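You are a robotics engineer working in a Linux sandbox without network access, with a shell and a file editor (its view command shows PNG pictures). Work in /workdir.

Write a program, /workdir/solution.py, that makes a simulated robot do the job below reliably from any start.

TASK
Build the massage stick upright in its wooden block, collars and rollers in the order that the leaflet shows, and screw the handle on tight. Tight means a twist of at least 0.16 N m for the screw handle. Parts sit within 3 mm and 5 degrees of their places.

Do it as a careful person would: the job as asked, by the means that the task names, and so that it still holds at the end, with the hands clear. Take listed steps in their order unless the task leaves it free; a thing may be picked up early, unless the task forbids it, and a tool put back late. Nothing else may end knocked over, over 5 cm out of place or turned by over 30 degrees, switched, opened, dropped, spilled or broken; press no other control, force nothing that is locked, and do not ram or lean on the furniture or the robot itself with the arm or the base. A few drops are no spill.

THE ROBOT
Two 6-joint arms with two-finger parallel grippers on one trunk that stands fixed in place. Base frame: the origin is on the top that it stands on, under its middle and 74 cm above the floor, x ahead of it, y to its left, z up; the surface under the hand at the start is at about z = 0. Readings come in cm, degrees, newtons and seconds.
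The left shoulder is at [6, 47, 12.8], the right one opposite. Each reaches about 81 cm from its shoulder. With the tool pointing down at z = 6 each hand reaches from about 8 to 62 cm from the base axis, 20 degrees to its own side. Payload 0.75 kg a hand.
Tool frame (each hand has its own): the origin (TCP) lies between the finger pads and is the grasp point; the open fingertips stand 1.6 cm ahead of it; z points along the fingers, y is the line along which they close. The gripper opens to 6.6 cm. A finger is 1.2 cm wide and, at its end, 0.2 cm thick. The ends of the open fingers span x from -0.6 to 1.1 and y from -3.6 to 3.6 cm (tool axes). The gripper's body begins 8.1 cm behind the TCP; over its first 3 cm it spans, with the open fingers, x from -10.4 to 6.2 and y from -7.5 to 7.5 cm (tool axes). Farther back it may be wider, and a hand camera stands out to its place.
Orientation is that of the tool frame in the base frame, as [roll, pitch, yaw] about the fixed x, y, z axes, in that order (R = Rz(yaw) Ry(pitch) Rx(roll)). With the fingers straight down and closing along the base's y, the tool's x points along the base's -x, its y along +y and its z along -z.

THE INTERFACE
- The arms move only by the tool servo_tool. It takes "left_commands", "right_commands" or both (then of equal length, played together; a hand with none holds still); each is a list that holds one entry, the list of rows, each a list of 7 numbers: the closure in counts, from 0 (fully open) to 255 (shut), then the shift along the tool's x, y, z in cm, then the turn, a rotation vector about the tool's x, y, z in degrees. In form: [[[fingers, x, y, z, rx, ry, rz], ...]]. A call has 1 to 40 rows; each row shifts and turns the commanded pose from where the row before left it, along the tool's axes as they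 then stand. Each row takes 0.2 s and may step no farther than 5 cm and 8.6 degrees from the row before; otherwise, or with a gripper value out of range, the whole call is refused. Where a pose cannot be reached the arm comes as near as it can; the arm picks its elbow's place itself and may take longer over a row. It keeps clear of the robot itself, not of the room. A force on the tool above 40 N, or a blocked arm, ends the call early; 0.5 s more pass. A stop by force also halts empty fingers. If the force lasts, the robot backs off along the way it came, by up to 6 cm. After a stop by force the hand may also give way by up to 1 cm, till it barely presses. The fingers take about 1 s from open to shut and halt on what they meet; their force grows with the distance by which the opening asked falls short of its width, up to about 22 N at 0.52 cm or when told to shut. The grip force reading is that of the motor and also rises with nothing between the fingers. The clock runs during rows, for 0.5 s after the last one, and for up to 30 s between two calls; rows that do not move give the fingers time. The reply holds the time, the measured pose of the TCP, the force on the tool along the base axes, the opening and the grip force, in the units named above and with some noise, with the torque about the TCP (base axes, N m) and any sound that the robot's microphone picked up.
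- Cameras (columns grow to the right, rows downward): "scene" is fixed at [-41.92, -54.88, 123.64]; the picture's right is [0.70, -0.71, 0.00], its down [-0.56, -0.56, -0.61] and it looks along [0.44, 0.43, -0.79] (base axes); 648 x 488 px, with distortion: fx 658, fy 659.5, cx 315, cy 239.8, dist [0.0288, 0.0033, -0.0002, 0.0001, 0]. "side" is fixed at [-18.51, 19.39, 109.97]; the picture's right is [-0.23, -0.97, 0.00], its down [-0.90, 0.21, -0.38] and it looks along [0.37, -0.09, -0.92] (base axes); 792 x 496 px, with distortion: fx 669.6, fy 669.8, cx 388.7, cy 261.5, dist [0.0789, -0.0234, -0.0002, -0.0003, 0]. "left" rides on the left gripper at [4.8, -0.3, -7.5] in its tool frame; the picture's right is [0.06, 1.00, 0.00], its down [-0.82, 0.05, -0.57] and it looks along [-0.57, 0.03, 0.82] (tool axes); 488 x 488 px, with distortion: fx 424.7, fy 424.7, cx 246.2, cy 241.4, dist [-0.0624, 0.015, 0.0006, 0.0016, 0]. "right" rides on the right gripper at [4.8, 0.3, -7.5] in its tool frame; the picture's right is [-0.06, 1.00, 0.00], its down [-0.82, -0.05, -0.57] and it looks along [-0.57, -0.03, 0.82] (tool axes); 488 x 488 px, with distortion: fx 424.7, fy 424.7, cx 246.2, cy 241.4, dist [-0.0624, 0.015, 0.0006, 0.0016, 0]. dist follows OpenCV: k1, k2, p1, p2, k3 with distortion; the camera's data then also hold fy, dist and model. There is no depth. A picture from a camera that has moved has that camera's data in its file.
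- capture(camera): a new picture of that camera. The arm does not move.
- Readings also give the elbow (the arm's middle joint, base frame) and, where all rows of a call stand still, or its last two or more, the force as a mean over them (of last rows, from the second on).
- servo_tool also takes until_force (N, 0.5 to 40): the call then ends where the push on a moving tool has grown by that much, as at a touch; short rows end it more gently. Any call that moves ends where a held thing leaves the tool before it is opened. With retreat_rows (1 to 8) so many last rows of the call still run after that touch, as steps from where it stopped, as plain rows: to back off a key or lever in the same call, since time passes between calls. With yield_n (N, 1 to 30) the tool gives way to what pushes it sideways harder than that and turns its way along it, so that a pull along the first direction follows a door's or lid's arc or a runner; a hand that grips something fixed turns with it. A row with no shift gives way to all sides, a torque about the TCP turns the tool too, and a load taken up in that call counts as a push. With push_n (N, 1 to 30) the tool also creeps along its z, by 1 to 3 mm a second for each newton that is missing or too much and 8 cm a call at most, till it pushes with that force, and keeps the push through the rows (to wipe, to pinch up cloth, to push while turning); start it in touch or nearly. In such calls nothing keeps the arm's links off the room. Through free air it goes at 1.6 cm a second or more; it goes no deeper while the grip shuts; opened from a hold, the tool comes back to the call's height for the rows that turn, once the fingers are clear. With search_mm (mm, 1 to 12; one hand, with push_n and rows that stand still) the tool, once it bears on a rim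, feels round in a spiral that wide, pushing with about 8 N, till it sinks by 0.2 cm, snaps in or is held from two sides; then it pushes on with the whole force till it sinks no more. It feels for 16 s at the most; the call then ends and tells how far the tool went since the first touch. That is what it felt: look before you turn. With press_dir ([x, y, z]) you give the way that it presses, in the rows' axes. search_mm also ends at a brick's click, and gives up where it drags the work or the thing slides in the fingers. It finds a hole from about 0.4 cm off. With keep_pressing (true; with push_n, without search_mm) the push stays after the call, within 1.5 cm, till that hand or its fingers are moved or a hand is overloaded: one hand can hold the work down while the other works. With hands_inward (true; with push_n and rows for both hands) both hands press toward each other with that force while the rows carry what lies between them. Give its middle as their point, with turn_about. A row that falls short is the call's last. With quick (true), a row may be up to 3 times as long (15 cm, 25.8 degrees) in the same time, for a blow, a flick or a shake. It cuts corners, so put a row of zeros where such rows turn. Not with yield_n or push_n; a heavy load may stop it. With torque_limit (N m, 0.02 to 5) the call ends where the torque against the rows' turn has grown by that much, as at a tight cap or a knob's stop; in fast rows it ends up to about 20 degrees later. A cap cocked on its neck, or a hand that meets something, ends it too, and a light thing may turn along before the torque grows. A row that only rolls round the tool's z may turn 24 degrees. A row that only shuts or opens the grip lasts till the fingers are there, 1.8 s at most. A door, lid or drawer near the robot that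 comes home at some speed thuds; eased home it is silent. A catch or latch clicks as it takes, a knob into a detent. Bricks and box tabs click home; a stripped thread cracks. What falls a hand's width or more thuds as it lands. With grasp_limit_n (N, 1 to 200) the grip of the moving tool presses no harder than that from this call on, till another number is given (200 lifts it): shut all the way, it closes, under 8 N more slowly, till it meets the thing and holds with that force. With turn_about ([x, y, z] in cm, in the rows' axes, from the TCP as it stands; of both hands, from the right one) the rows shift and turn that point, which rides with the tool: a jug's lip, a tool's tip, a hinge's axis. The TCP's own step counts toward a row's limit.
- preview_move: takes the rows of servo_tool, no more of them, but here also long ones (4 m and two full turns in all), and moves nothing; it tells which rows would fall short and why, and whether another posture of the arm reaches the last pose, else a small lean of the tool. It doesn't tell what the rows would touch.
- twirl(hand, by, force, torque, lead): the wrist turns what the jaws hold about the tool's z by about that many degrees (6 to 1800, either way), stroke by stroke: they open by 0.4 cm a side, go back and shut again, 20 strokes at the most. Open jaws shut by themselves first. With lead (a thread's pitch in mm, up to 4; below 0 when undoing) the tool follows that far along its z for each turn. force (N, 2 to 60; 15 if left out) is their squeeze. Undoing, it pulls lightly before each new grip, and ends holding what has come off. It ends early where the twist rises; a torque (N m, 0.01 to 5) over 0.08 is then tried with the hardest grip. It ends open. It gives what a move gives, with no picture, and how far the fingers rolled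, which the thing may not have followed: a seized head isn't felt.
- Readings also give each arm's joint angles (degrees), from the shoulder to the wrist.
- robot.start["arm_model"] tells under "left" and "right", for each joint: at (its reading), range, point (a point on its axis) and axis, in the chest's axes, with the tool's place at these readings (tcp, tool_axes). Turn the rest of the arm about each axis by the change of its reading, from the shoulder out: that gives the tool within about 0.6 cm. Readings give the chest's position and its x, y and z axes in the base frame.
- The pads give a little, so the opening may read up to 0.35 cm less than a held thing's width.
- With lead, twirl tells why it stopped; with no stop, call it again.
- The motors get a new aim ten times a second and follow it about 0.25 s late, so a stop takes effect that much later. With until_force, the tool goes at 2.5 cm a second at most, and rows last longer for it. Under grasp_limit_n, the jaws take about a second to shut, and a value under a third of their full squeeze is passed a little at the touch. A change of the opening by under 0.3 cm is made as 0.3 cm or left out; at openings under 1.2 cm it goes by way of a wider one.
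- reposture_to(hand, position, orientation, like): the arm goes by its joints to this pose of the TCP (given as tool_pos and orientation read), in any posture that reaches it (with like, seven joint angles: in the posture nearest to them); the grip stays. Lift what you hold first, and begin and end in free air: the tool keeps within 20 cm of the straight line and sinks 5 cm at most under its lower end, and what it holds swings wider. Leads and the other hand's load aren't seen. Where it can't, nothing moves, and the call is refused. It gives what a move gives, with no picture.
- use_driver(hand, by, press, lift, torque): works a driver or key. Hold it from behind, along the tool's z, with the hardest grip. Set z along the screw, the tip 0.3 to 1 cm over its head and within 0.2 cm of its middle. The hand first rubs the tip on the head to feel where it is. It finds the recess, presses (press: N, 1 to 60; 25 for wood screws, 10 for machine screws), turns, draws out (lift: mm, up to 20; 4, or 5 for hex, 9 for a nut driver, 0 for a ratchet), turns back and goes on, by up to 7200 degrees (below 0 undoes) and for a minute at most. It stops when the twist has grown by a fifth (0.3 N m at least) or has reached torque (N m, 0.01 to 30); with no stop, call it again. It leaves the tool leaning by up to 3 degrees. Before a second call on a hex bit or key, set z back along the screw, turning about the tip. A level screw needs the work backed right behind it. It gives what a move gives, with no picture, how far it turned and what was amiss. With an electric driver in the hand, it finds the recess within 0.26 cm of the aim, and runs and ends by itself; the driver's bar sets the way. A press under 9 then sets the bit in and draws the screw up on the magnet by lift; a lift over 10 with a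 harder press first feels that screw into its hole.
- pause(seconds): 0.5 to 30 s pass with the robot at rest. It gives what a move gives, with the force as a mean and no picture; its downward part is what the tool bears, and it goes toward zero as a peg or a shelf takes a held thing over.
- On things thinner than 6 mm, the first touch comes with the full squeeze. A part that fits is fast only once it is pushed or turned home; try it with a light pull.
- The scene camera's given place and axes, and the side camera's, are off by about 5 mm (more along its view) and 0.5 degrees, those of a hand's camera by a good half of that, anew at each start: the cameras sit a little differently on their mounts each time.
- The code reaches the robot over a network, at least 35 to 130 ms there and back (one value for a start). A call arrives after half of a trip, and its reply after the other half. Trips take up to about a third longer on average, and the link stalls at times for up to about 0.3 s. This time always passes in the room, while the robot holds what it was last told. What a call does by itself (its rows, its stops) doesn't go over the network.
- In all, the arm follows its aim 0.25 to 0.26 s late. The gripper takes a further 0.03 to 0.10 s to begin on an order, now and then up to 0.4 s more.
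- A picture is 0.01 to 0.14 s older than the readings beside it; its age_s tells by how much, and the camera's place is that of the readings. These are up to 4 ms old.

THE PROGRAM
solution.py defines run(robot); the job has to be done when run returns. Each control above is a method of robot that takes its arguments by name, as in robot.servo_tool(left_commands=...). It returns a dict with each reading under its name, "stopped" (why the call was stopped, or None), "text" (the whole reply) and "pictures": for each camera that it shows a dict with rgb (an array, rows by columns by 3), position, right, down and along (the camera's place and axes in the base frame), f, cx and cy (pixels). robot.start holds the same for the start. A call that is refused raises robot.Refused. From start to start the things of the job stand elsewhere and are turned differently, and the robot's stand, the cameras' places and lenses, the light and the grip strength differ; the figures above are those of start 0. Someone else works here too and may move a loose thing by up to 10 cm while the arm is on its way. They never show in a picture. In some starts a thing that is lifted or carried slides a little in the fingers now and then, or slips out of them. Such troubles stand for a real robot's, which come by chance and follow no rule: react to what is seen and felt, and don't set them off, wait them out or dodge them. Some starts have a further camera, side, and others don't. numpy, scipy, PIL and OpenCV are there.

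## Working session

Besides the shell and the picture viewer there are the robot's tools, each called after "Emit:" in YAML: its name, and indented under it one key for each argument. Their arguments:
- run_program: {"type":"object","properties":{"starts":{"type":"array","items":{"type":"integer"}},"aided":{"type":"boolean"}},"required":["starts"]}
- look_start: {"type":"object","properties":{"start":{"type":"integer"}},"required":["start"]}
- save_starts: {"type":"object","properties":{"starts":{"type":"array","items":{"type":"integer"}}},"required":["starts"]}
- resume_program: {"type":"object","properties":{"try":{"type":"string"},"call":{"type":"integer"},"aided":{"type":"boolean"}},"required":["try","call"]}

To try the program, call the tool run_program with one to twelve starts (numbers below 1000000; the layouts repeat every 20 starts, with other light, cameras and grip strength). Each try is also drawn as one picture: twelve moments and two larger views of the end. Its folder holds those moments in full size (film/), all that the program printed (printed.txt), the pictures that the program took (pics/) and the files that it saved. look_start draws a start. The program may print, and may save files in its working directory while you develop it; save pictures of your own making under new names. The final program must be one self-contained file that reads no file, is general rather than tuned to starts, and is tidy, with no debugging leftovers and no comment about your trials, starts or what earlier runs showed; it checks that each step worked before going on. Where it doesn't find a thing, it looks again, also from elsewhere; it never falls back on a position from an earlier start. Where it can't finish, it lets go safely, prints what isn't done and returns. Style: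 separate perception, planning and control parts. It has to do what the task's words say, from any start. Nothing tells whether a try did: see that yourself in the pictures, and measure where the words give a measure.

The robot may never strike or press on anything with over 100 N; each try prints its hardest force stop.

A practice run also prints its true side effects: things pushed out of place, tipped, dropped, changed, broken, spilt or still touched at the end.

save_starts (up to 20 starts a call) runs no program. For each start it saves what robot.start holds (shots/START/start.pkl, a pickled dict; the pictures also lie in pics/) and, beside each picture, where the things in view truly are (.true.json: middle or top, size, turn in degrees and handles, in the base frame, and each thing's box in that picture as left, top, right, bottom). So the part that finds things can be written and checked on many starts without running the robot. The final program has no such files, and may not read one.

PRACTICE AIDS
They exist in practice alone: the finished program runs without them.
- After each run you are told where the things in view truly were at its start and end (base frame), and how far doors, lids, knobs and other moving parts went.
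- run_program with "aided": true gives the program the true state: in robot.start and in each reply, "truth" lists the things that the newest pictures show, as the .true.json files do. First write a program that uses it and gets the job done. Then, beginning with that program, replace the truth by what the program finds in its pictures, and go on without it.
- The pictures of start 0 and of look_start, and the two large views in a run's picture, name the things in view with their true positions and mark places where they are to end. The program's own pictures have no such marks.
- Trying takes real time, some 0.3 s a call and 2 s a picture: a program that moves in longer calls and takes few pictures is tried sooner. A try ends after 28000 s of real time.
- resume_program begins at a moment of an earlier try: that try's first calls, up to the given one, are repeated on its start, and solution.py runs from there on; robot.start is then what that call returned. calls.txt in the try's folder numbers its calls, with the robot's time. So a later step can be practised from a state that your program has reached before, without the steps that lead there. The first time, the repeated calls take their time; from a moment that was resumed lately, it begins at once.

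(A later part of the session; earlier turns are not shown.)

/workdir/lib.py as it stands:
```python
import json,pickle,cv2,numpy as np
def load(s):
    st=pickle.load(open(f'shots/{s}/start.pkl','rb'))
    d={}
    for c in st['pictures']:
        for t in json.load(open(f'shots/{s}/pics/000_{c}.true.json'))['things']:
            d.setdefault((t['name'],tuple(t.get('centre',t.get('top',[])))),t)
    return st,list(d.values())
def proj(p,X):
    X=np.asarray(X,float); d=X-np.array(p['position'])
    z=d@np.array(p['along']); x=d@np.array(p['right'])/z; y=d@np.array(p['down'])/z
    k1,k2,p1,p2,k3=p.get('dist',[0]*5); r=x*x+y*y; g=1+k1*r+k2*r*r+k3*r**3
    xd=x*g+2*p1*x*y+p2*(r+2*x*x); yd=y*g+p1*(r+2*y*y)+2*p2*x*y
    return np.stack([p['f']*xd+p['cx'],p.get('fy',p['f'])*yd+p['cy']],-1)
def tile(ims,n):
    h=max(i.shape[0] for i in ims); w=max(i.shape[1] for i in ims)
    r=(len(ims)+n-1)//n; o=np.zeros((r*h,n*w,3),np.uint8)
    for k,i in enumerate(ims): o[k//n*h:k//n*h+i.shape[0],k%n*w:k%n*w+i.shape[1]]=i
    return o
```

View /workdir/tmp/a.png

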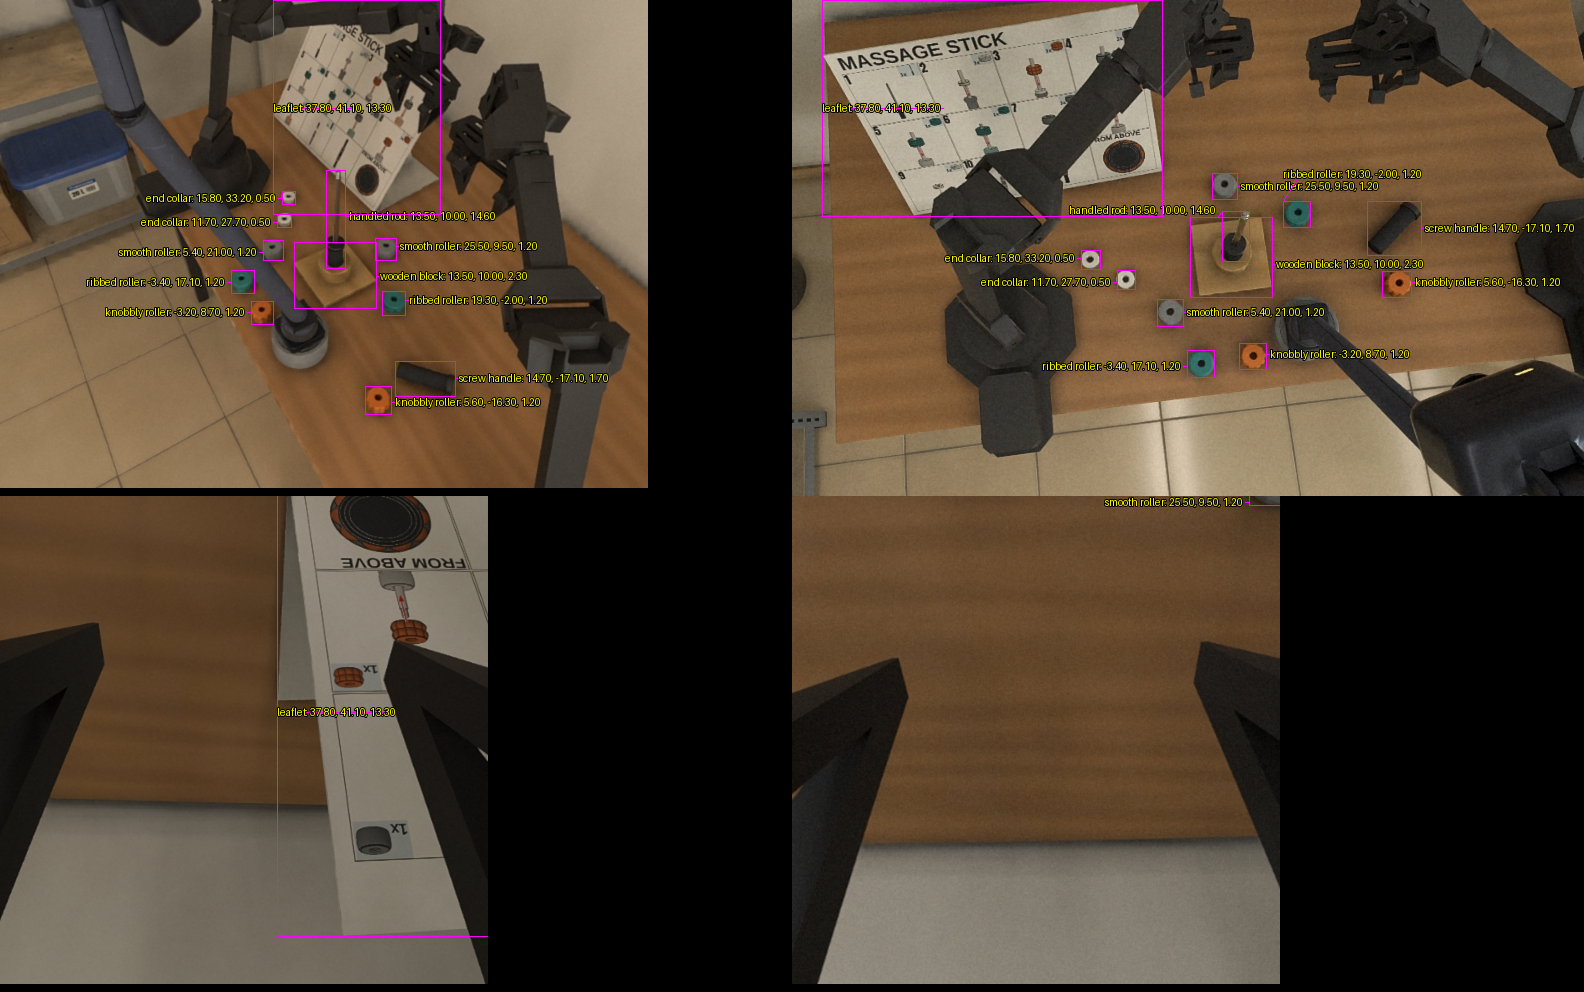

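View /workdir/tmp/b.png

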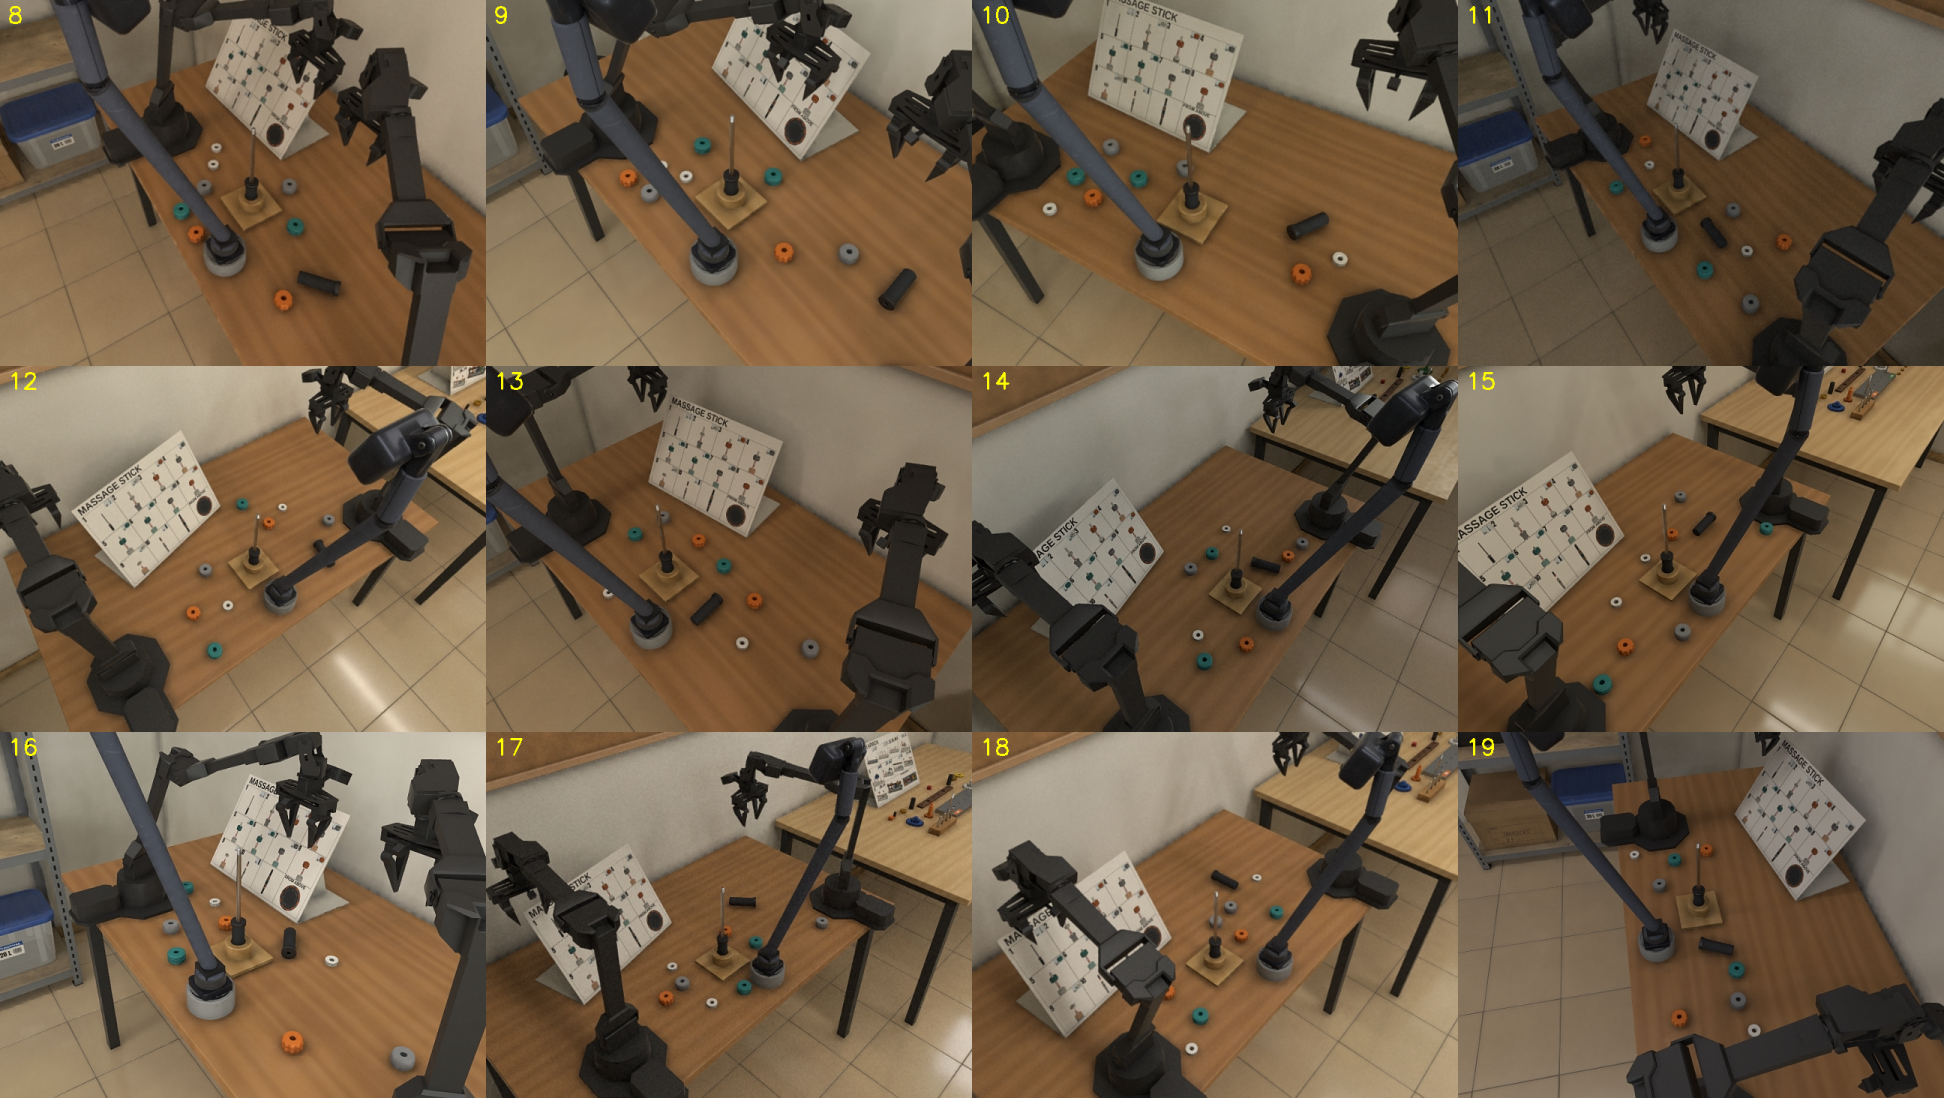

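```bash
cd /workdir; cat > kin.py <<'E'
import numpy as np
from scipy.spatial.transform import Rotation as Rot
def Rz(a):
    c,s=np.cos(np.radians(a)),np.sin(np.radians(a)); return np.array([[c,-s,0],[s,c,0],[0,0,1.]])
def Ry(a):
    c,s=np.cos(np.radians(a)),np.sin(np.radians(a)); return np.array([[c,0,s],[0,1.,0],[-s,0,c]])
SG={'left':-1,'right':1}
def fk(h,q):
    s=SG[h]; q=list(q)
    if len(q)==7: del q[2]
    sh=np.array([6,-47*s,12.8]); A=Rz(s*q[0])
    e=sh+A@Ry(q[1])@[5.955,0,30]; F=A@Ry(q[1]+q[2]); w=e+30*F[:,2]
    R=F@Rz(s*q[3])@Ry(q[4])@Rz(s*q[5]); return w+20*R[:,2],R
def ik(h,p,R):
    s=SG[h]; sh=np.array([6,-47*s,12.8]); w=np.array(p)-20*R[:,2]-sh
    a=np.degrees(np.arctan2(w[1],w[0])); r=np.hypot(w[0],w[1]); d=np.linalg.norm(w)
    L1=np.hypot(5.955,30); off=np.degrees(np.arctan2(5.955,30))
    c=(d*d-L1*L1-900)/(60*L1)
    if abs(c)>1: return None
    b=np.arccos(c); u=np.degrees(np.arctan2(r,w[2])-np.arctan2(30*np.sin(b),L1+30*np.cos(b)))
    q2=u-off; q4=np.degrees(b)+off
    M=(Rz(a)@Ry(q2+q4)).T@R
    return np.array([s*a,q2,q4,s*np.degrees(np.arctan2(M[1,2],M[0,2])),np.degrees(np.arccos(M[2,2])),s*np.degrees(np.arctan2(M[2,1],-M[2,0]))])
E
python3 -c "
from lib import *; from kin import *
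for s in [0,1,8]:
    st,T=load(s)
    for h in ['left','right']:
        p,R=fk(h,st['arm_model'][h]['at']); print(p.round(2),st[h+'_tool_pos'],Rot.from_matrix(R).as_euler('xyz',True).round(1),st[h+'_orientation'],ik(h,p,R).round(1))
ims=[]
for s in range(20):
    st,T=load(s); p=st['pictures']['scene']; im=p['rgb'][:,:,::-1].copy()
    c=proj(p,[13.5,5,14]).astype(int)
    im=cv2.resize(im,None,fx=2,fy=2,interpolation=cv2.INTER_CUBIC)
    for y in [-5,0,5,10,15]:
        u=proj(p,[13.5,y,28])*2+.5; cv2.circle(im,tuple(u.astype(int)),5,(0,255,0) if y else (0,0,255),1)
    ims.append(im[max(0,2*c[1]-170):2*c[1]+130,2*c[0]-110:2*c[0]+110])
cv2.imwrite('tmp/a.png',tile(ims,7))
"
```

```text
[39.63 46.98 27.98] [39.66, 46.96, 28.01] [179.8  -0.8 179.6] [179.8, -0.7, 179.7] [  0.2  -3.1  83.7  -0.2 100.2  -0.2]
[ 26.93 -38.84  28.56] [26.92, -38.84, 28.58] [-179.7   -0.7 -179.9] [-179.7, -0.6, -179.9] [ 21.3 -23.9 102.5  -0.  102.1  21.2]
[28.57  4.04 28.38] [28.56, 4.05, 28.4] [179.2  -0.5 179.7] [179.2, -0.4, 179.8] [ 62.3  38.9  19.    0.  123.1  62. ]
[ 30.41 -28.7   28.5 ] [30.42, -28.71, 28.54] [-179.4   -0.7 -179.9] [-179.5, -0.6, -179.9] [ 36.9  -8.9  89.   -0.  100.7  36.8]
[31.78 15.37 28.43] [31.81, 15.34, 28.47] [179.3  -0.6 179.7] [179.3, -0.5, 179.7] [ 50.8  12.   63.4   0.  105.4  50.5]
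[28.19 -6.25 28.35] [28.2, -6.24, 28.4] [-179.1   -0.5 -179.8] [-179.1, -0.5, -179.8] [ 61.4  27.4  39.7   0.  113.9  61.2]
```

View /workdir/tmp/a.png

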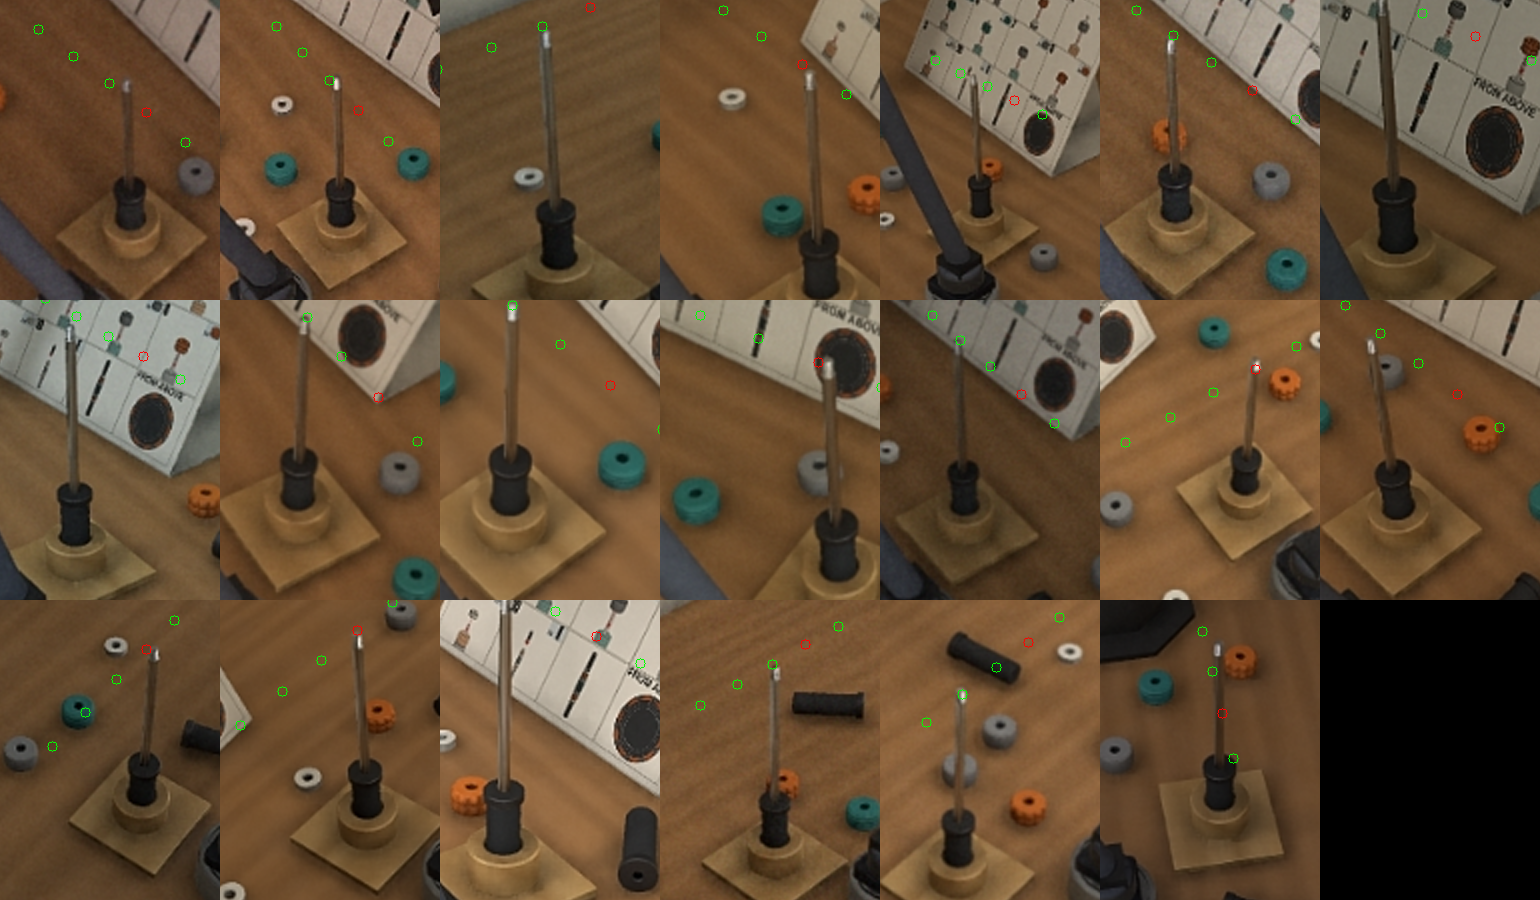

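```bash
cd /workdir; cat > base.py <<'E'
import pickle,os,time,cv2
def frame(psi,th):
    c,s=np.cos(np.radians(th)),np.sin(np.radians(th))
    return Rz(psi)@np.array([[c,0,s],[0,-1,0],[s,0,-c]])
LOG=[]
class Arm:
    def __init__(s,robot,h):
        s.r=robot; s.h=h; s.take(robot.start); s.cp,s.cR=s.p.copy(),s.R.copy(); s.g=0
    def take(s,o):
        h=s.h; s.o=o; s.p=np.array(o[h+'_tool_pos']); s.R=Rot.from_euler('xyz',o[h+'_orientation'],True).as_matrix()
        s.q=np.delete(o[h+'_joint angles'],2)
    def send(s,poses,tag='',**kw):
        rows=[]; p,R=s.cp,s.cR
        for p1,R1 in poses:
            rows.append([s.g]+[float(v) for v in R.T@(p1-p)]+[float(v) for v in Rot.from_matrix(R.T@R1).as_rotvec(degrees=True)]); p,R=p1,R1
        for i in range(0,len(rows),40):
            o=s.r.servo_tool(**{s.h+'_commands':[rows[i:i+40]]},**kw); s.take(o)
            if o['stopped']: print('STOP',o['stopped']); break
        s.cp,s.cR=p,R
        print(f"{tag} t={o['time_s']} cmd",p.round(2),'err',(s.p-p).round(2),Rot.from_matrix(s.R@R.T).as_rotvec(degrees=True).round(1),'F',o[s.h+'_force'],o[s.h+'_wrist_torque'],'w',o[s.h+'_grip_width'],list(o['pictures']))
        if o['stopped']: s.cp,s.cR=s.p.copy(),s.R.copy()
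        return o
    def line(s,p,R=None,step=2.,rot=6.,hold=0,**kw):
        p=np.array(p,float); R=s.cR if R is None else R
        rv=Rot.from_matrix(R@s.cR.T).as_rotvec(); n=max(1,int(np.ceil(max(np.linalg.norm(p-s.cp)/step,np.degrees(np.linalg.norm(rv))/rot))))
        return s.send([(s.cp+(p-s.cp)*k/n,Rot.from_rotvec(rv*k/n).as_matrix()@s.cR) for k in range(1,n+1)]+[(p,R)]*hold,**kw)
    def joint(s,p,R,**kw):
        q0=ik(s.h,s.cp,s.cR); q1=ik(s.h,p,R); print('q',q1.round(0))
        for n in range(2,200):
            P=[fk(s.h,q0+(q1-q0)*k/n) for k in range(n+1)]
            if all(np.linalg.norm(a[0]-b[0])<3 and Rot.from_matrix(a[1].T@b[1]).magnitude()<np.radians(8) for a,b in zip(P,P[1:])): break
        return s.send(P[1:],**kw)
    def look(s,name,cam=None):
        o=s.r.capture(camera=cam or s.h); pickle.dump(o,open(name+'.pkl','wb')); return o
E
cat > exp.py <<'E'
def run(robot):
    print(os.getcwd(),os.listdir('.'),[a for a in dir(robot) if not a.startswith('_')])
    R=Arm(robot,'right'); L=Arm(robot,'left')
    print(R.line(R.cp,tag='zero')['text'])
    R.line(R.cp,tag='zero')
    R.joint([18,-20,25],frame(140,20),tag='j'); o=R.look('r0'); print(o['text'],list(o))
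    R.line(R.cp,tag='zero'); R.line(R.cp,tag='zero')
    for k in range(6): R.line(R.cp+[.1,0,0],tag='x')
    for k in range(6): R.line(R.cp+[-.1,0,0],tag='-x')
    for k in range(6): R.line(R.cp+[0,.1,0],tag='y')
    for k in range(6): R.line(R.cp+[0,-.1,0],tag='-y')
    for k in range(6): R.line(R.cp+[0,0,.2],tag='z')
    for k in range(6): R.line(R.cp+[0,0,-.2],tag='-z')
    R.joint([13.5,-10,36],frame(120,30),tag='j'); R.look('r1')
    R.line([13.5,0,36],frame(110,30),tag='j'); R.look('r2')
    R.line([13.5,0,31.5],tag='j'); R.look('r3'); R.look('s3','scene'); R.look('d3','side')
    R.line([15,-6,31.5],frame(110,60),tag='j'); R.look('r4')
    R.line([18,-14,26],frame(110,60),tag='j'); R.look('r5')
    R.line([22,-16,15],frame(110,30),tag='j'); R.look('r6')
    R.line([22,-10,8],frame(110,30),tag='j'); R.look('r7')
    R.line([24,-9,12],frame(160,20),tag='j')
    R.line([28,-7,8],frame(209,25),tag='j'); R.look('r8'); R.look('s8','scene'); R.look('d8','side')
    R.line([22,-16,15],frame(130,20),tag='j')
    R.line([12,-12,6],frame(120,30),tag='j'); R.look('r9')
    R.line([9,-24,6],frame(120,20),tag='j'); R.look('r10')
    R.line([18,-24,20],frame(120,20),tag='j')
E
cat kin.py base.py exp.py > solution.py
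```

```text
(no output)
```

Emit:
run_program:
  starts: [3]
  aided: true

```text
start 3: the program ran to its end; ended at 58 s after 69 calls; force stops 0; side effects: none; picture: runs/003_start3/film.png
truly, at the start (base frame, cm): end collar middle [34.3, -25.6, 0.5], turned -76.0 degrees; knobbly roller middle [27.2, 9.1, 1.2], turned -162.0 degrees; smooth roller middle [11.5, -12.4, 1.2], turned 176.0 degrees; ribbed roller middle [10.3, 32.7, 1.2], turned 167.0 degrees; ribbed roller middle [18.9, 12.5, 1.2], turned -125.0 degrees; smooth roller middle [1.7, 10.1, 1.2], turned -14.0 degrees; knobbly roller middle [9.4, -24.5, 1.2], turned -17.0 degrees; end collar middle [27.4, 32.5, 0.5], turned -109.0 degrees; screw handle middle [21.6, -9.5, 1.7], turned -151.0 degrees; leaflet middle [46.3, 14.1, 13.3], turned -101.0 degrees; handled rod middle [13.5, 0.0, 14.6], turned -90.0 degrees
truly, at the end (base frame, cm): end collar middle [34.3, -25.6, 0.5], turned -76.0 degrees; knobbly roller middle [27.2, 9.1, 1.2], turned -162.0 degrees; smooth roller middle [11.5, -12.4, 1.2], turned 176.0 degrees; ribbed roller middle [10.3, 32.7, 1.2], turned 167.0 degrees; ribbed roller middle [18.9, 12.5, 1.2], turned -125.0 degrees; smooth roller middle [1.7, 10.1, 1.2], turned -14.0 degrees; knobbly roller middle [9.4, -24.5, 1.2], turned -17.0 degrees; end collar middle [27.4, 32.5, 0.5], turned -109.0 degrees; screw handle middle [21.6, -9.5, 1.7], turned -151.0 degrees; handled rod middle [13.5, 0.0, 14.6], turned -90.0 degrees; wooden block middle [13.5, 0.0, 2.3], turned -90.0 degrees; leaflet middle [47.2, 14.2, 13.3], turned -99.0 degrees
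-1.   0.2  0.2] F [-0.6, 0.4, -2.5] [0.02, -0.07, -0.04] w 6.6 []
z t=27.5 cmd [ 18.  -20.   26.2] err [ 0.04 -0.11 -0.74] [-1.1  0.3  0.1] F [-0.2, 0.0, -2.1] [0.01, -0.05, -0.03] w 6.6 []
-z t=28.2 cmd [ 18. -20.  26.] err [ 0.04 -0.11 -0.54] [-1.1  0.3  0.1] F [-0.1, 0.2, -1.5] [-0.05, -0.05, 0.02] w 6.6 []
-z t=29.0 cmd [ 18.  -20.   25.8] err [ 0.09 -0.05 -0.34] [-0.9  0.1 -0. ] F [1.2, 0.8, -0.2] [-0.08, 0.05, 0.04] w 6.6 []
-z t=29.7 cmd [ 18.  -20.   25.6] err [ 0.17  0.09 -0.16] [-0.6 -0.1 -0.2] F [1.7, 2.4, 2.2] [-0.11, 0.02, 0.01] w 6.6 []
-z t=30.5 cmd [ 18.  -20.   25.4] err [ 0.13  0.1  -0.22] [-0.7 -0.1 -0.2] F [2.2, 2.9, 2.0] [-0.08, 0.02, -0.01] w 6.6 []
-z t=31.2 cmd [ 18.  -20.   25.2] err [ 0.13  0.11 -0.15] [-0.7 -0.1 -0.1] F [1.4, 2.8, 1.6] [-0.09, 0.05, 0.02] w 6.6 []
-z t=32.0 cmd [ 18. -20.  25.] err [ 0.12  0.08 -0.15] [-0.7 -0.1 -0. ] F [0.9, 2.2, 0.8] [-0.07, 0.02, 0.01] w 6.6 []
q [ 66.  -6.  77.  24.  91. 131.]
j t=33.9 cmd [ 13.5 -10.   36. ] err [ 0.2  -0.13 -0.23] [-0.3 -0.7  0.1] F [-1.3, -3.3, -3.6] [0.06, -0.01, 0.0] w 6.6 []
j t=35.5 cmd [13.5  0.  36. ] err [-0.1 -0.2 -0.2] [-0.6 -0.1  0. ] F [-0.5, -2.5, -3.7] [0.03, 0.04, -0.02] w 6.6 []
j t=36.7 cmd [13.5  0.  31.5] err [ 0.08  0.27 -1.11] [-1.4 -0.1 -0. ] F [0.7, 6.3, 2.3] [-0.09, -0.01, 0.01] w 6.6 []
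j t=38.4 cmd [15.  -6.  31.5] err [ 0.02  0.33 -0.65] [-1.2 -0.4  0.6] F [1.5, 3.3, 0.6] [-0.05, 0.01, 0.09] w 6.6 []
j t=40.2 cmd [ 18. -14.  26.] err [ 0.02  0.24 -0.5 ] [-0.5 -0.3  0. ] F [2.2, 2.7, 0.3] [-0.04, -0.06, -0.03] w 6.6 []
j t=42.0 cmd [ 22. -16.  15.] err [-0.27 -0.16 -0.23] [0.1 0.4 0. ] F [-2.1, -1.8, -1.0] [-0.03, 0.09, 0.03] w 6.6 []
j t=43.6 cmd [ 22. -10.   8.] err [-0.11 -0.24 -0.23] [-0.7 -0.2 -0.1] F [-1.2, -2.8, 0.3] [-0.06, 0.02, 0.07] w 6.6 []
j t=46.0 cmd [24. -9. 12.] err [-0.08 -0.12 -0.15] [-0.1 -0.2 -0.3] F [-2.9, -3.0, -1.0] [0.06, -0.01, -0.04] w 6.6 []
j t=48.3 cmd [28. -7.  8.] err [-0.12  0.1   0.04] [-0.4 -0.2 -0.4] F [-3.9, -5.4, 0.1] [0.16, -0.25, -0.02] w 6.6 []
j t=51.8 cmd [ 22. -16.  15.] err [ 0.13  0.28 -0.49] [-0.3  0.4  0.3] F [2.7, 2.7, 0.5] [-0.04, 0.07, 0.01] w 6.6 []
j t=54.0 cmd [ 12. -12.   6.] err [0.38 0.24 0.42] [ 0.1 -0.6  0.3] F [0.0, 0.0, 1.2] [-0.07, 0.03, 0.03] w 6.6 []
j t=56.0 cmd [  9. -24.   6.] err [0.2  0.21 0.01] [ 0.3 -0.4  0.2] F [0.8, 2.2, -2.0] [0.07, -0.01, -0.04] w 6.6 []
j t=58.4 cmd [ 18. -24.  20.] err [-0.3  -0.09 -0.3 ] [ 0.2 -0.1  0. ] F [-1.1, -2.3, -1.2] [0.08, -0.01, -0.02] w 6.6 []
```

```bash
cd /workdir/runs/003_start3; ls . pics film | head -70 | tr '\n' ' '; head -c 7000 printed.txt | cut -c1-400
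```

```text
.: calls.txt d3.pkl d8.pkl film film.png pics printed.txt r0.pkl r1.pkl r10.pkl r2.pkl r3.pkl r4.pkl r5.pkl r6.pkl r7.pkl r8.pkl r9.pkl s3.pkl s8.pkl solution.py  film: 00_0s.png 01_5s.png 02_10s.png 03_21s.png 04_26s.png 05_31s.png 06_37s.png 07_37s.png 08_42s.png 09_48s.png 10_54s.png 11_58s.png  pics: 000_left.json 000_left.png 000_right.json 000_right.png 000_scene.json 000_scene.png 000_side.json 000_side.png 004_right.json 004_right.png 050_right.json 050_right.png 052_right.json 052_right.png 055_right.json 055_right.png 056_scene.json 056_scene.png 057_side.json 057_side.png 059_right.json 059_right.png 061_right.json 061_right.png 064_right.json 064_right.png 066_right.json 066_right.png 070_right.json 070_right.png 071_scene.json 071_scene.png /workdir/runs/003_start3 ['.link', 'solution.py', 'printed.txt', 'pics'] ['Refused', 'start']
zero t=0.8 cmd [ 28.36 -30.81  35.81] err [ 0.02  0.01 -0.01] [ 0.1 -0.  -0. ] F [-0.1, 0.7, 0.8] [-0.08, -0.01, -0.02] w 6.6 []
time_s: 0.8
left_tool_pos: [30.03, 46.96, 32.44]
left_orientation: [179.9, -0.8, 180.0]
left_force: [-0.4, 0.5, 0.8]
left_mean force: [-0.27, 0.36, 0.26]
left_wrist_torque: [-0.02, 0.02, 0.03]
left_grip_width: 6.6
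left_grasp_force: 0.1
left_joint angles: [0.2, -19.1, 0.0, 91.0, -0.1, 108.9, 0.2]
left_elbow: [1.81, 47.01, 43.1]
right_tool_pos: [28.38, -30.8, 35.8]
right_orientation: [-179.5, -0.5, -180.0]
right_force: [-0.1, 0.7, 0.8]
right_mean force: [0.86, 0.44, 0.4]
right_wrist_torque: [-0.08, -0.01, -0.02]
right_grip_width: 6.6
right_grasp_force: 0.0
right_joint angles: [36.0, -10.2, 0.0, 75.8, -0.1, 115.1, 35.9]
right_elbow: [6.5, -46.71, 43.4]
right joints allow a turn about the tool's z of: [140.0, -210.0]
chest position: [-0.0, 0.0, 12.8]
chest axes: [[1.0, 0.0, 0.0], [0.0, 1.0, 0.0], [0.0, 0.0, 1.0]]
zero t=1.5 cmd [ 28.36 -30.81  35.81] err [ 0.02  0.01 -0.01] [ 0.1 -0.  -0. ] F [0.8, 0.4, 1.3] [-0.08, 0.03, 0.0] w 6.6 []
q [ 53. -14. 103.  20.  90.  93.]
j t=3.5 cmd [ 18. -20.  25.] err [ 0.25  0.06 -0.3 ] [-0.7 -0.2  0.1] F [1.8, 2.5, 0.5] [-0.11, 0.02, 0.02] w 6.6 []
taken ['stopped', 'text', 'taken', 'truth', 'pictures']
zero t=4.3 cmd [ 18. -20.  25.] err [ 0.22  0.06 -0.35] [-0.7 -0.1  0.1] F [2.7, 2.3, 1.0] [-0.09, -0.03, 0.01] w 6.6 []
zero t=5.0 cmd [ 18. -20.  25.] err [ 0.22  0.06 -0.35] [-0.7 -0.1  0.1] F [1.6, 2.6, 1.7] [-0.09, 0.03, 0.08] w 6.6 []
x t=5.8 cmd [ 18.1 -20.   25. ] err [ 0.12  0.06 -0.35] [-0.7 -0.1  0.1] F [1.0, 3.0, 1.4] [-0.05, -0.01, 0.03] w 6.6 []
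x t=6.5 cmd [ 18.2 -20.   25. ] err [ 0.06  0.04 -0.35] [-0.7 -0.1 -0. ] F [-0.7, -1.0, -0.2] [-0.04, -0.03, 0.01] w 6.6 []
x t=7.2 cmd [ 18.3 -20.   25. ] err [-0.    0.02 -0.34] [-0.7 -0.1 -0. ] F [-0.8, 0.5, 0.3] [-0.04, -0.06, -0.03] w 6.6 []
x t=8.0 cmd [ 18.4 -20.   25. ] err [-0.04 -0.02 -0.35] [-0.6 -0.1 -0.1] F [-0.5, 0.7, 0.0] [-0.02, -0.02, 0.0] w 6.6 []
x t=8.8 cmd [ 18.5 -20.   25. ] err [-0.06 -0.09 -0.33] [-0.7 -0.1 -0.1] F [-1.6, -1.7, -1.6] [0.01, -0.07, -0.05] w 6.6 []
x t=9.5 cmd [ 18.6 -20.   25. ] err [-0.01 -0.21 -0.33] [-0.7 -0.1 -0.2] F [-1.0, -1.0, -2.8] [-0.02, -0.1, -0.05] w 6.6 []
-x t=10.2 cmd [ 18.5 -20.   25. ] err [ 0.07 -0.19 -0.26] [-0.7 -0.1 -0.1] F [-0.7, -0.8, -1.9] [0.06, -0.1, -0.01] w 6.6 []
-x t=11.0 cmd [ 18.4 -20.   25. ] err [ 0.17 -0.19 -0.26] [-0.7 -0.1 -0.1] F [0.1, 1.5, -1.4] [-0.03, -0.03, 0.02] w 6.6 []
-x t=11.7 cmd [ 18.3 -20.   25. ] err [ 0.17 -0.16 -0.25] [-0.8 -0.  -0.1] F [0.7, -0.1, -0.6] [-0.04, -0.05, 0.01] w 6.6 []
-x t=12.5 cmd [ 18.2 -20.   25. ] err [ 0.17 -0.12 -0.28] [-0.8  0.  -0.1] F [-0.1, 1.0, -0.2] [-0.06, -0.03, -0.02] w 6.6 []
-x t=13.2 cmd [ 18.1 -20.   25. ] err [ 0.19 -0.02 -0.26] [-0.8 -0.   0. ] F [2.6, 1.9, 0.4] [-0.1, 0.04, 0.04] w 6.6 []
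-x t=14.0 cmd [ 18. -20.  25.] err [ 0.27  0.   -0.26] [-0.8 -0.   0. ] F [0.7, 1.2, 1.1] [-0.09, -0.01, 0.04] w 6.6 []
y t=14.7 cmd [ 18.  -19.9  25. ] err [ 0.17  0.01 -0.27] [-0.7 -0.1 -0. ] F [0.5, 1.4, 0.5] [-0.07, 0.01, 0.06] w 6.6 []
y t=15.5 cmd [ 18.  -19.8  25. ] err [ 0.16 -0.09 -0.27] [-0.8 -0.   0. ] F [-0.1, -0.8, -0.8] [-0.04, -0.04, 0.0] w 6.6 []
y t=16.2 cmd [ 18.  -19.7  25. ] err [ 0.16 -0.19 -0.27] [-0.8 -0.   0. ] F [-0.6, -1.6, -0.9] [-0.02, 0.01, -0.01] w 6.6 []
y t=17.0 cmd [ 18.  -19.6  25. ] err [ 0.08 -0.23 -0.26] [-0.7 -0.1 -0. ] F [0.1, -1.0, -1.9] [-0.07, 0.03, 0.03] w 6.6 []
y t=17.7 cmd [ 18.  -19.5  25. ] err [-0.01 -0.25 -0.26] [-0.7 -0.1  0.1] F [-1.1, -1.0, -1.3] [-0.06, 0.03, 0.04] w 6.6 []
y t=18.5 cmd [ 18.  -19.4  25. ] err [-0.03 -0.26 -0.21] [-0.6 -0.1  0. ] F [-2.6, -3.2, -2.1] [-0.09, 0.01, 0.04] w 6.6 []
-y t=19.2 cmd [ 18.  -19.5  25. ] err [-0.01 -0.14 -0.21] [-0.5 -0.2  0. ] F [0.0, -0.9, -1.9] [-0.08, 0.05, 0.02] w 6.6 []
-y t=20.0 cmd [ 18.  -19.6  25. ] err [-0.01 -0.04 -0.21] [-0.5 -0.2  0. ] F [-0.3, 0.0, 0.2] [-0.03, 0.04, -0.02] w 6.6 []
-y t=20.7 cmd [ 18.  -19.7  25. ] err [ 0.02  0.05 -0.21] [-0.5 -0.2 -0.1] F [1.1, -0.1, -0.3] [0.01, -0.05, -0.04] w 6.6 []
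-y t=21.5 cmd [ 18.  -19.8  25. ] err [ 0.05  0.15 -0.2 ] [-0.5 -0.2 -0.1] F [0.6, 2.1, 0.3] [0.04, -0.06, -0.01] w 6.6 []
-y t=22.2 cmd [ 18.  -19.9  25. ] err [ 0.15  0.18 -0.19] [-0.5 -0.3 -0.1] F [2.3, 1.7, 1.8] [0.01, -0.05, -0.01] w 6.6 []
-y t=23.0 cmd [ 18. -20.  25.] err [ 0.08  0.2  -0.33] [-0.6 -0.1 -0.1] F [1.5, 2.0, 1.3] [-0.01, -0.03, 0.0] w 6.6 []
z t=23.7 cmd [ 18.  -20.   25.2] err [ 0.04  0.09 -0.48] [-0.8  0.   0. ] F [1.0, 1.8, 0.2] [0.02, -0.09, -0.02] w 6.6 []
z t=24.5 cmd [ 18.  -20.   25.4] err [-0.04 -0.02 -0.69] [-1.   0.2  0. ] F [0.4, 1.0, -2.1] [0.01, -0.09, -0.06] w 6.6 []
z t=25.2 cmd [ 18.  -20.   25.6] err [ 0.01 -0.02 -0.69] [-1.   0.2  0.1] F [0.2, 0.0, -2.4] [0.1, -0.08, 0.01] w 6.6 []
z t=26.0 cmd [ 18.  -20.   25.8] err [ 0.02 -0.07 -0.71] [-1.   0.2  0.2] F [-0.4, 0.2, -2.6] [0.01, -0.09, -0.03] w 6.6 []
z t=26.7 cmd [ 18. -20.  26.] err [ 0.05 -0.07 -0.7 ] [-1.   0.2  0.2] F [-0.6, 0.4, -2.5] [0.02, -0.07, -0.04] w 6.6 []
z t=27.5 cmd [ 18.  -20.   26.2] err [ 0.04 -0.11 -0.74] [-1.1  0.3  0.1] F [-0.2, 0.0, -2.1] [0.01, -0.05, -0.03] w 6.6 []
-z t=28.2 cmd [ 18. -20.  26.] err [ 0.04 -0.11 -0.54] [-1.1  0.3  0.1] F [-0.1, 0.2, -1.5] [-0.05, -0.05, 0.02] w 6.6 []
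-z t=29.0 cmd [ 18.  -20.   25.8] err [ 0.09 -0.05 -0.34] [-0.9  0.1 -0. ] F [1.2, 0.8, -0.2] [-0.08, 0.05, 0.04] w 6.6 []
-z t=29.7 cmd [ 18.  -20.   25.6] err [ 0.17  0.09 -0.16] [-0.6 -0.1 -0.2] F [1.7, 2.4, 2.2] [-0.11, 0.02, 0.01] w 6.6 []
-z t=30.5 cmd [ 18.  -20.   25.4] err [ 0.13  0.1  -0.22] [-0.7 -0.1 -0.2] F [2.2, 2.9, 2.0] [-0.08, 0.02, -0.01] w 6.6 []
-z t=31.2 cmd [ 18.  -20.   25.2] err [ 0.13  0.11 -0.15] [-0.7 -0.1 -0.1] F [1.4, 2.8, 1.6] [-0.09, 0.05, 0.02] w 6.6 []
-z t=32.0 cmd [ 18. -20.  25.] err [ 0.12  0.08 -0.15] [-0.7 -0.1 -0. ] F [0.9, 2.2, 0.8] [-0.07, 0.02, 0.01] w 6.6 []
q [ 66.  -6.  77.  24.  91. 131.]
j t=33.9 cmd [ 13.5 -10.   36. ] err [ 0.2  -0.13 -0.23] [-0.3 -0.7  0.1] F [-1.3, -3.3, -3.6] [0.06, -0.01, 0.0] w 6.6 []
j t=35.5 cmd [13.5  0.  36. ] err [-0.1 -0.2 -0.2] [-0.6 -0.1  0. ] F [-0.5, -2.5, -3.7] [0.03, 0.04, -0.02] w 6.6 []
j t=36.7 cmd [13.5  0.  31.5] err [ 0.08  0.27 -1.11] [-1.4 -0.1 -0. ] F [0.7, 6.3, 2.3] [-0.09, -0.01, 0.01] w 6.6 []
j t=38.4 cmd [15.  -6.  31.5] err [ 0.02  0.33 -0.65] [-1.2 -0.4  0.6] F [1.5, 3.3, 0.6] [-0.05, 0.01, 0.09] w 6.6 []
j t=40.2 cmd [ 18. -14.  26.] err [ 0.02  0.24 -0.5 ] [-0.5 -0.3  0. ] F [2.2, 2.7, 0.3] [-0.04, -0.06, -0.03] w 6.6 []
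j t=42.0 cmd [ 22. -16.  15.] err [-0.27 -0.16 -0.23] [0.1 0.4 0. ] F [-2.1, -1.8, -1.0] [-0.03, 0.09, 0.03] w 6.6 []
j t=43.6 cmd [ 22. -10.   8.] err [-0.11 -0.24 -0.23] [-0.7 -0.2 -0.1] F [-1.2, -2.8, 0.3] [-0.06, 0.02, 0.07] w 6.6 []
j t=46.0 cmd [24. -9. 12.] err [-0.08 -0.12 -0.15] [-0.1 -0.2 -0.3] F [-2.9, -3.0, -1.0] [
```

```bash
cd /workdir; cat > show.py <<'E'
import sys,glob
from lib import *
d=glob.glob(f'runs/{sys.argv[1]}_*')[0]; n=int(sys.argv[2]); ims=[]
for k in sys.argv[3:]:
    o=pickle.load(open(f'{d}/{k}.pkl','rb')); im=list(o['pictures'].values())[0]['rgb'][:,:,::-1].copy(); cv2.putText(im,k,(5,20),0,.7,(0,255,255),2); ims.append(im)
cv2.imwrite('tmp/a.png',tile(ims,n))
E
python3 show.py 003 4 r0 r1 r2 r3 r4 r5 r6 r7 r8 r9 r10
```

```text
(no output)
```

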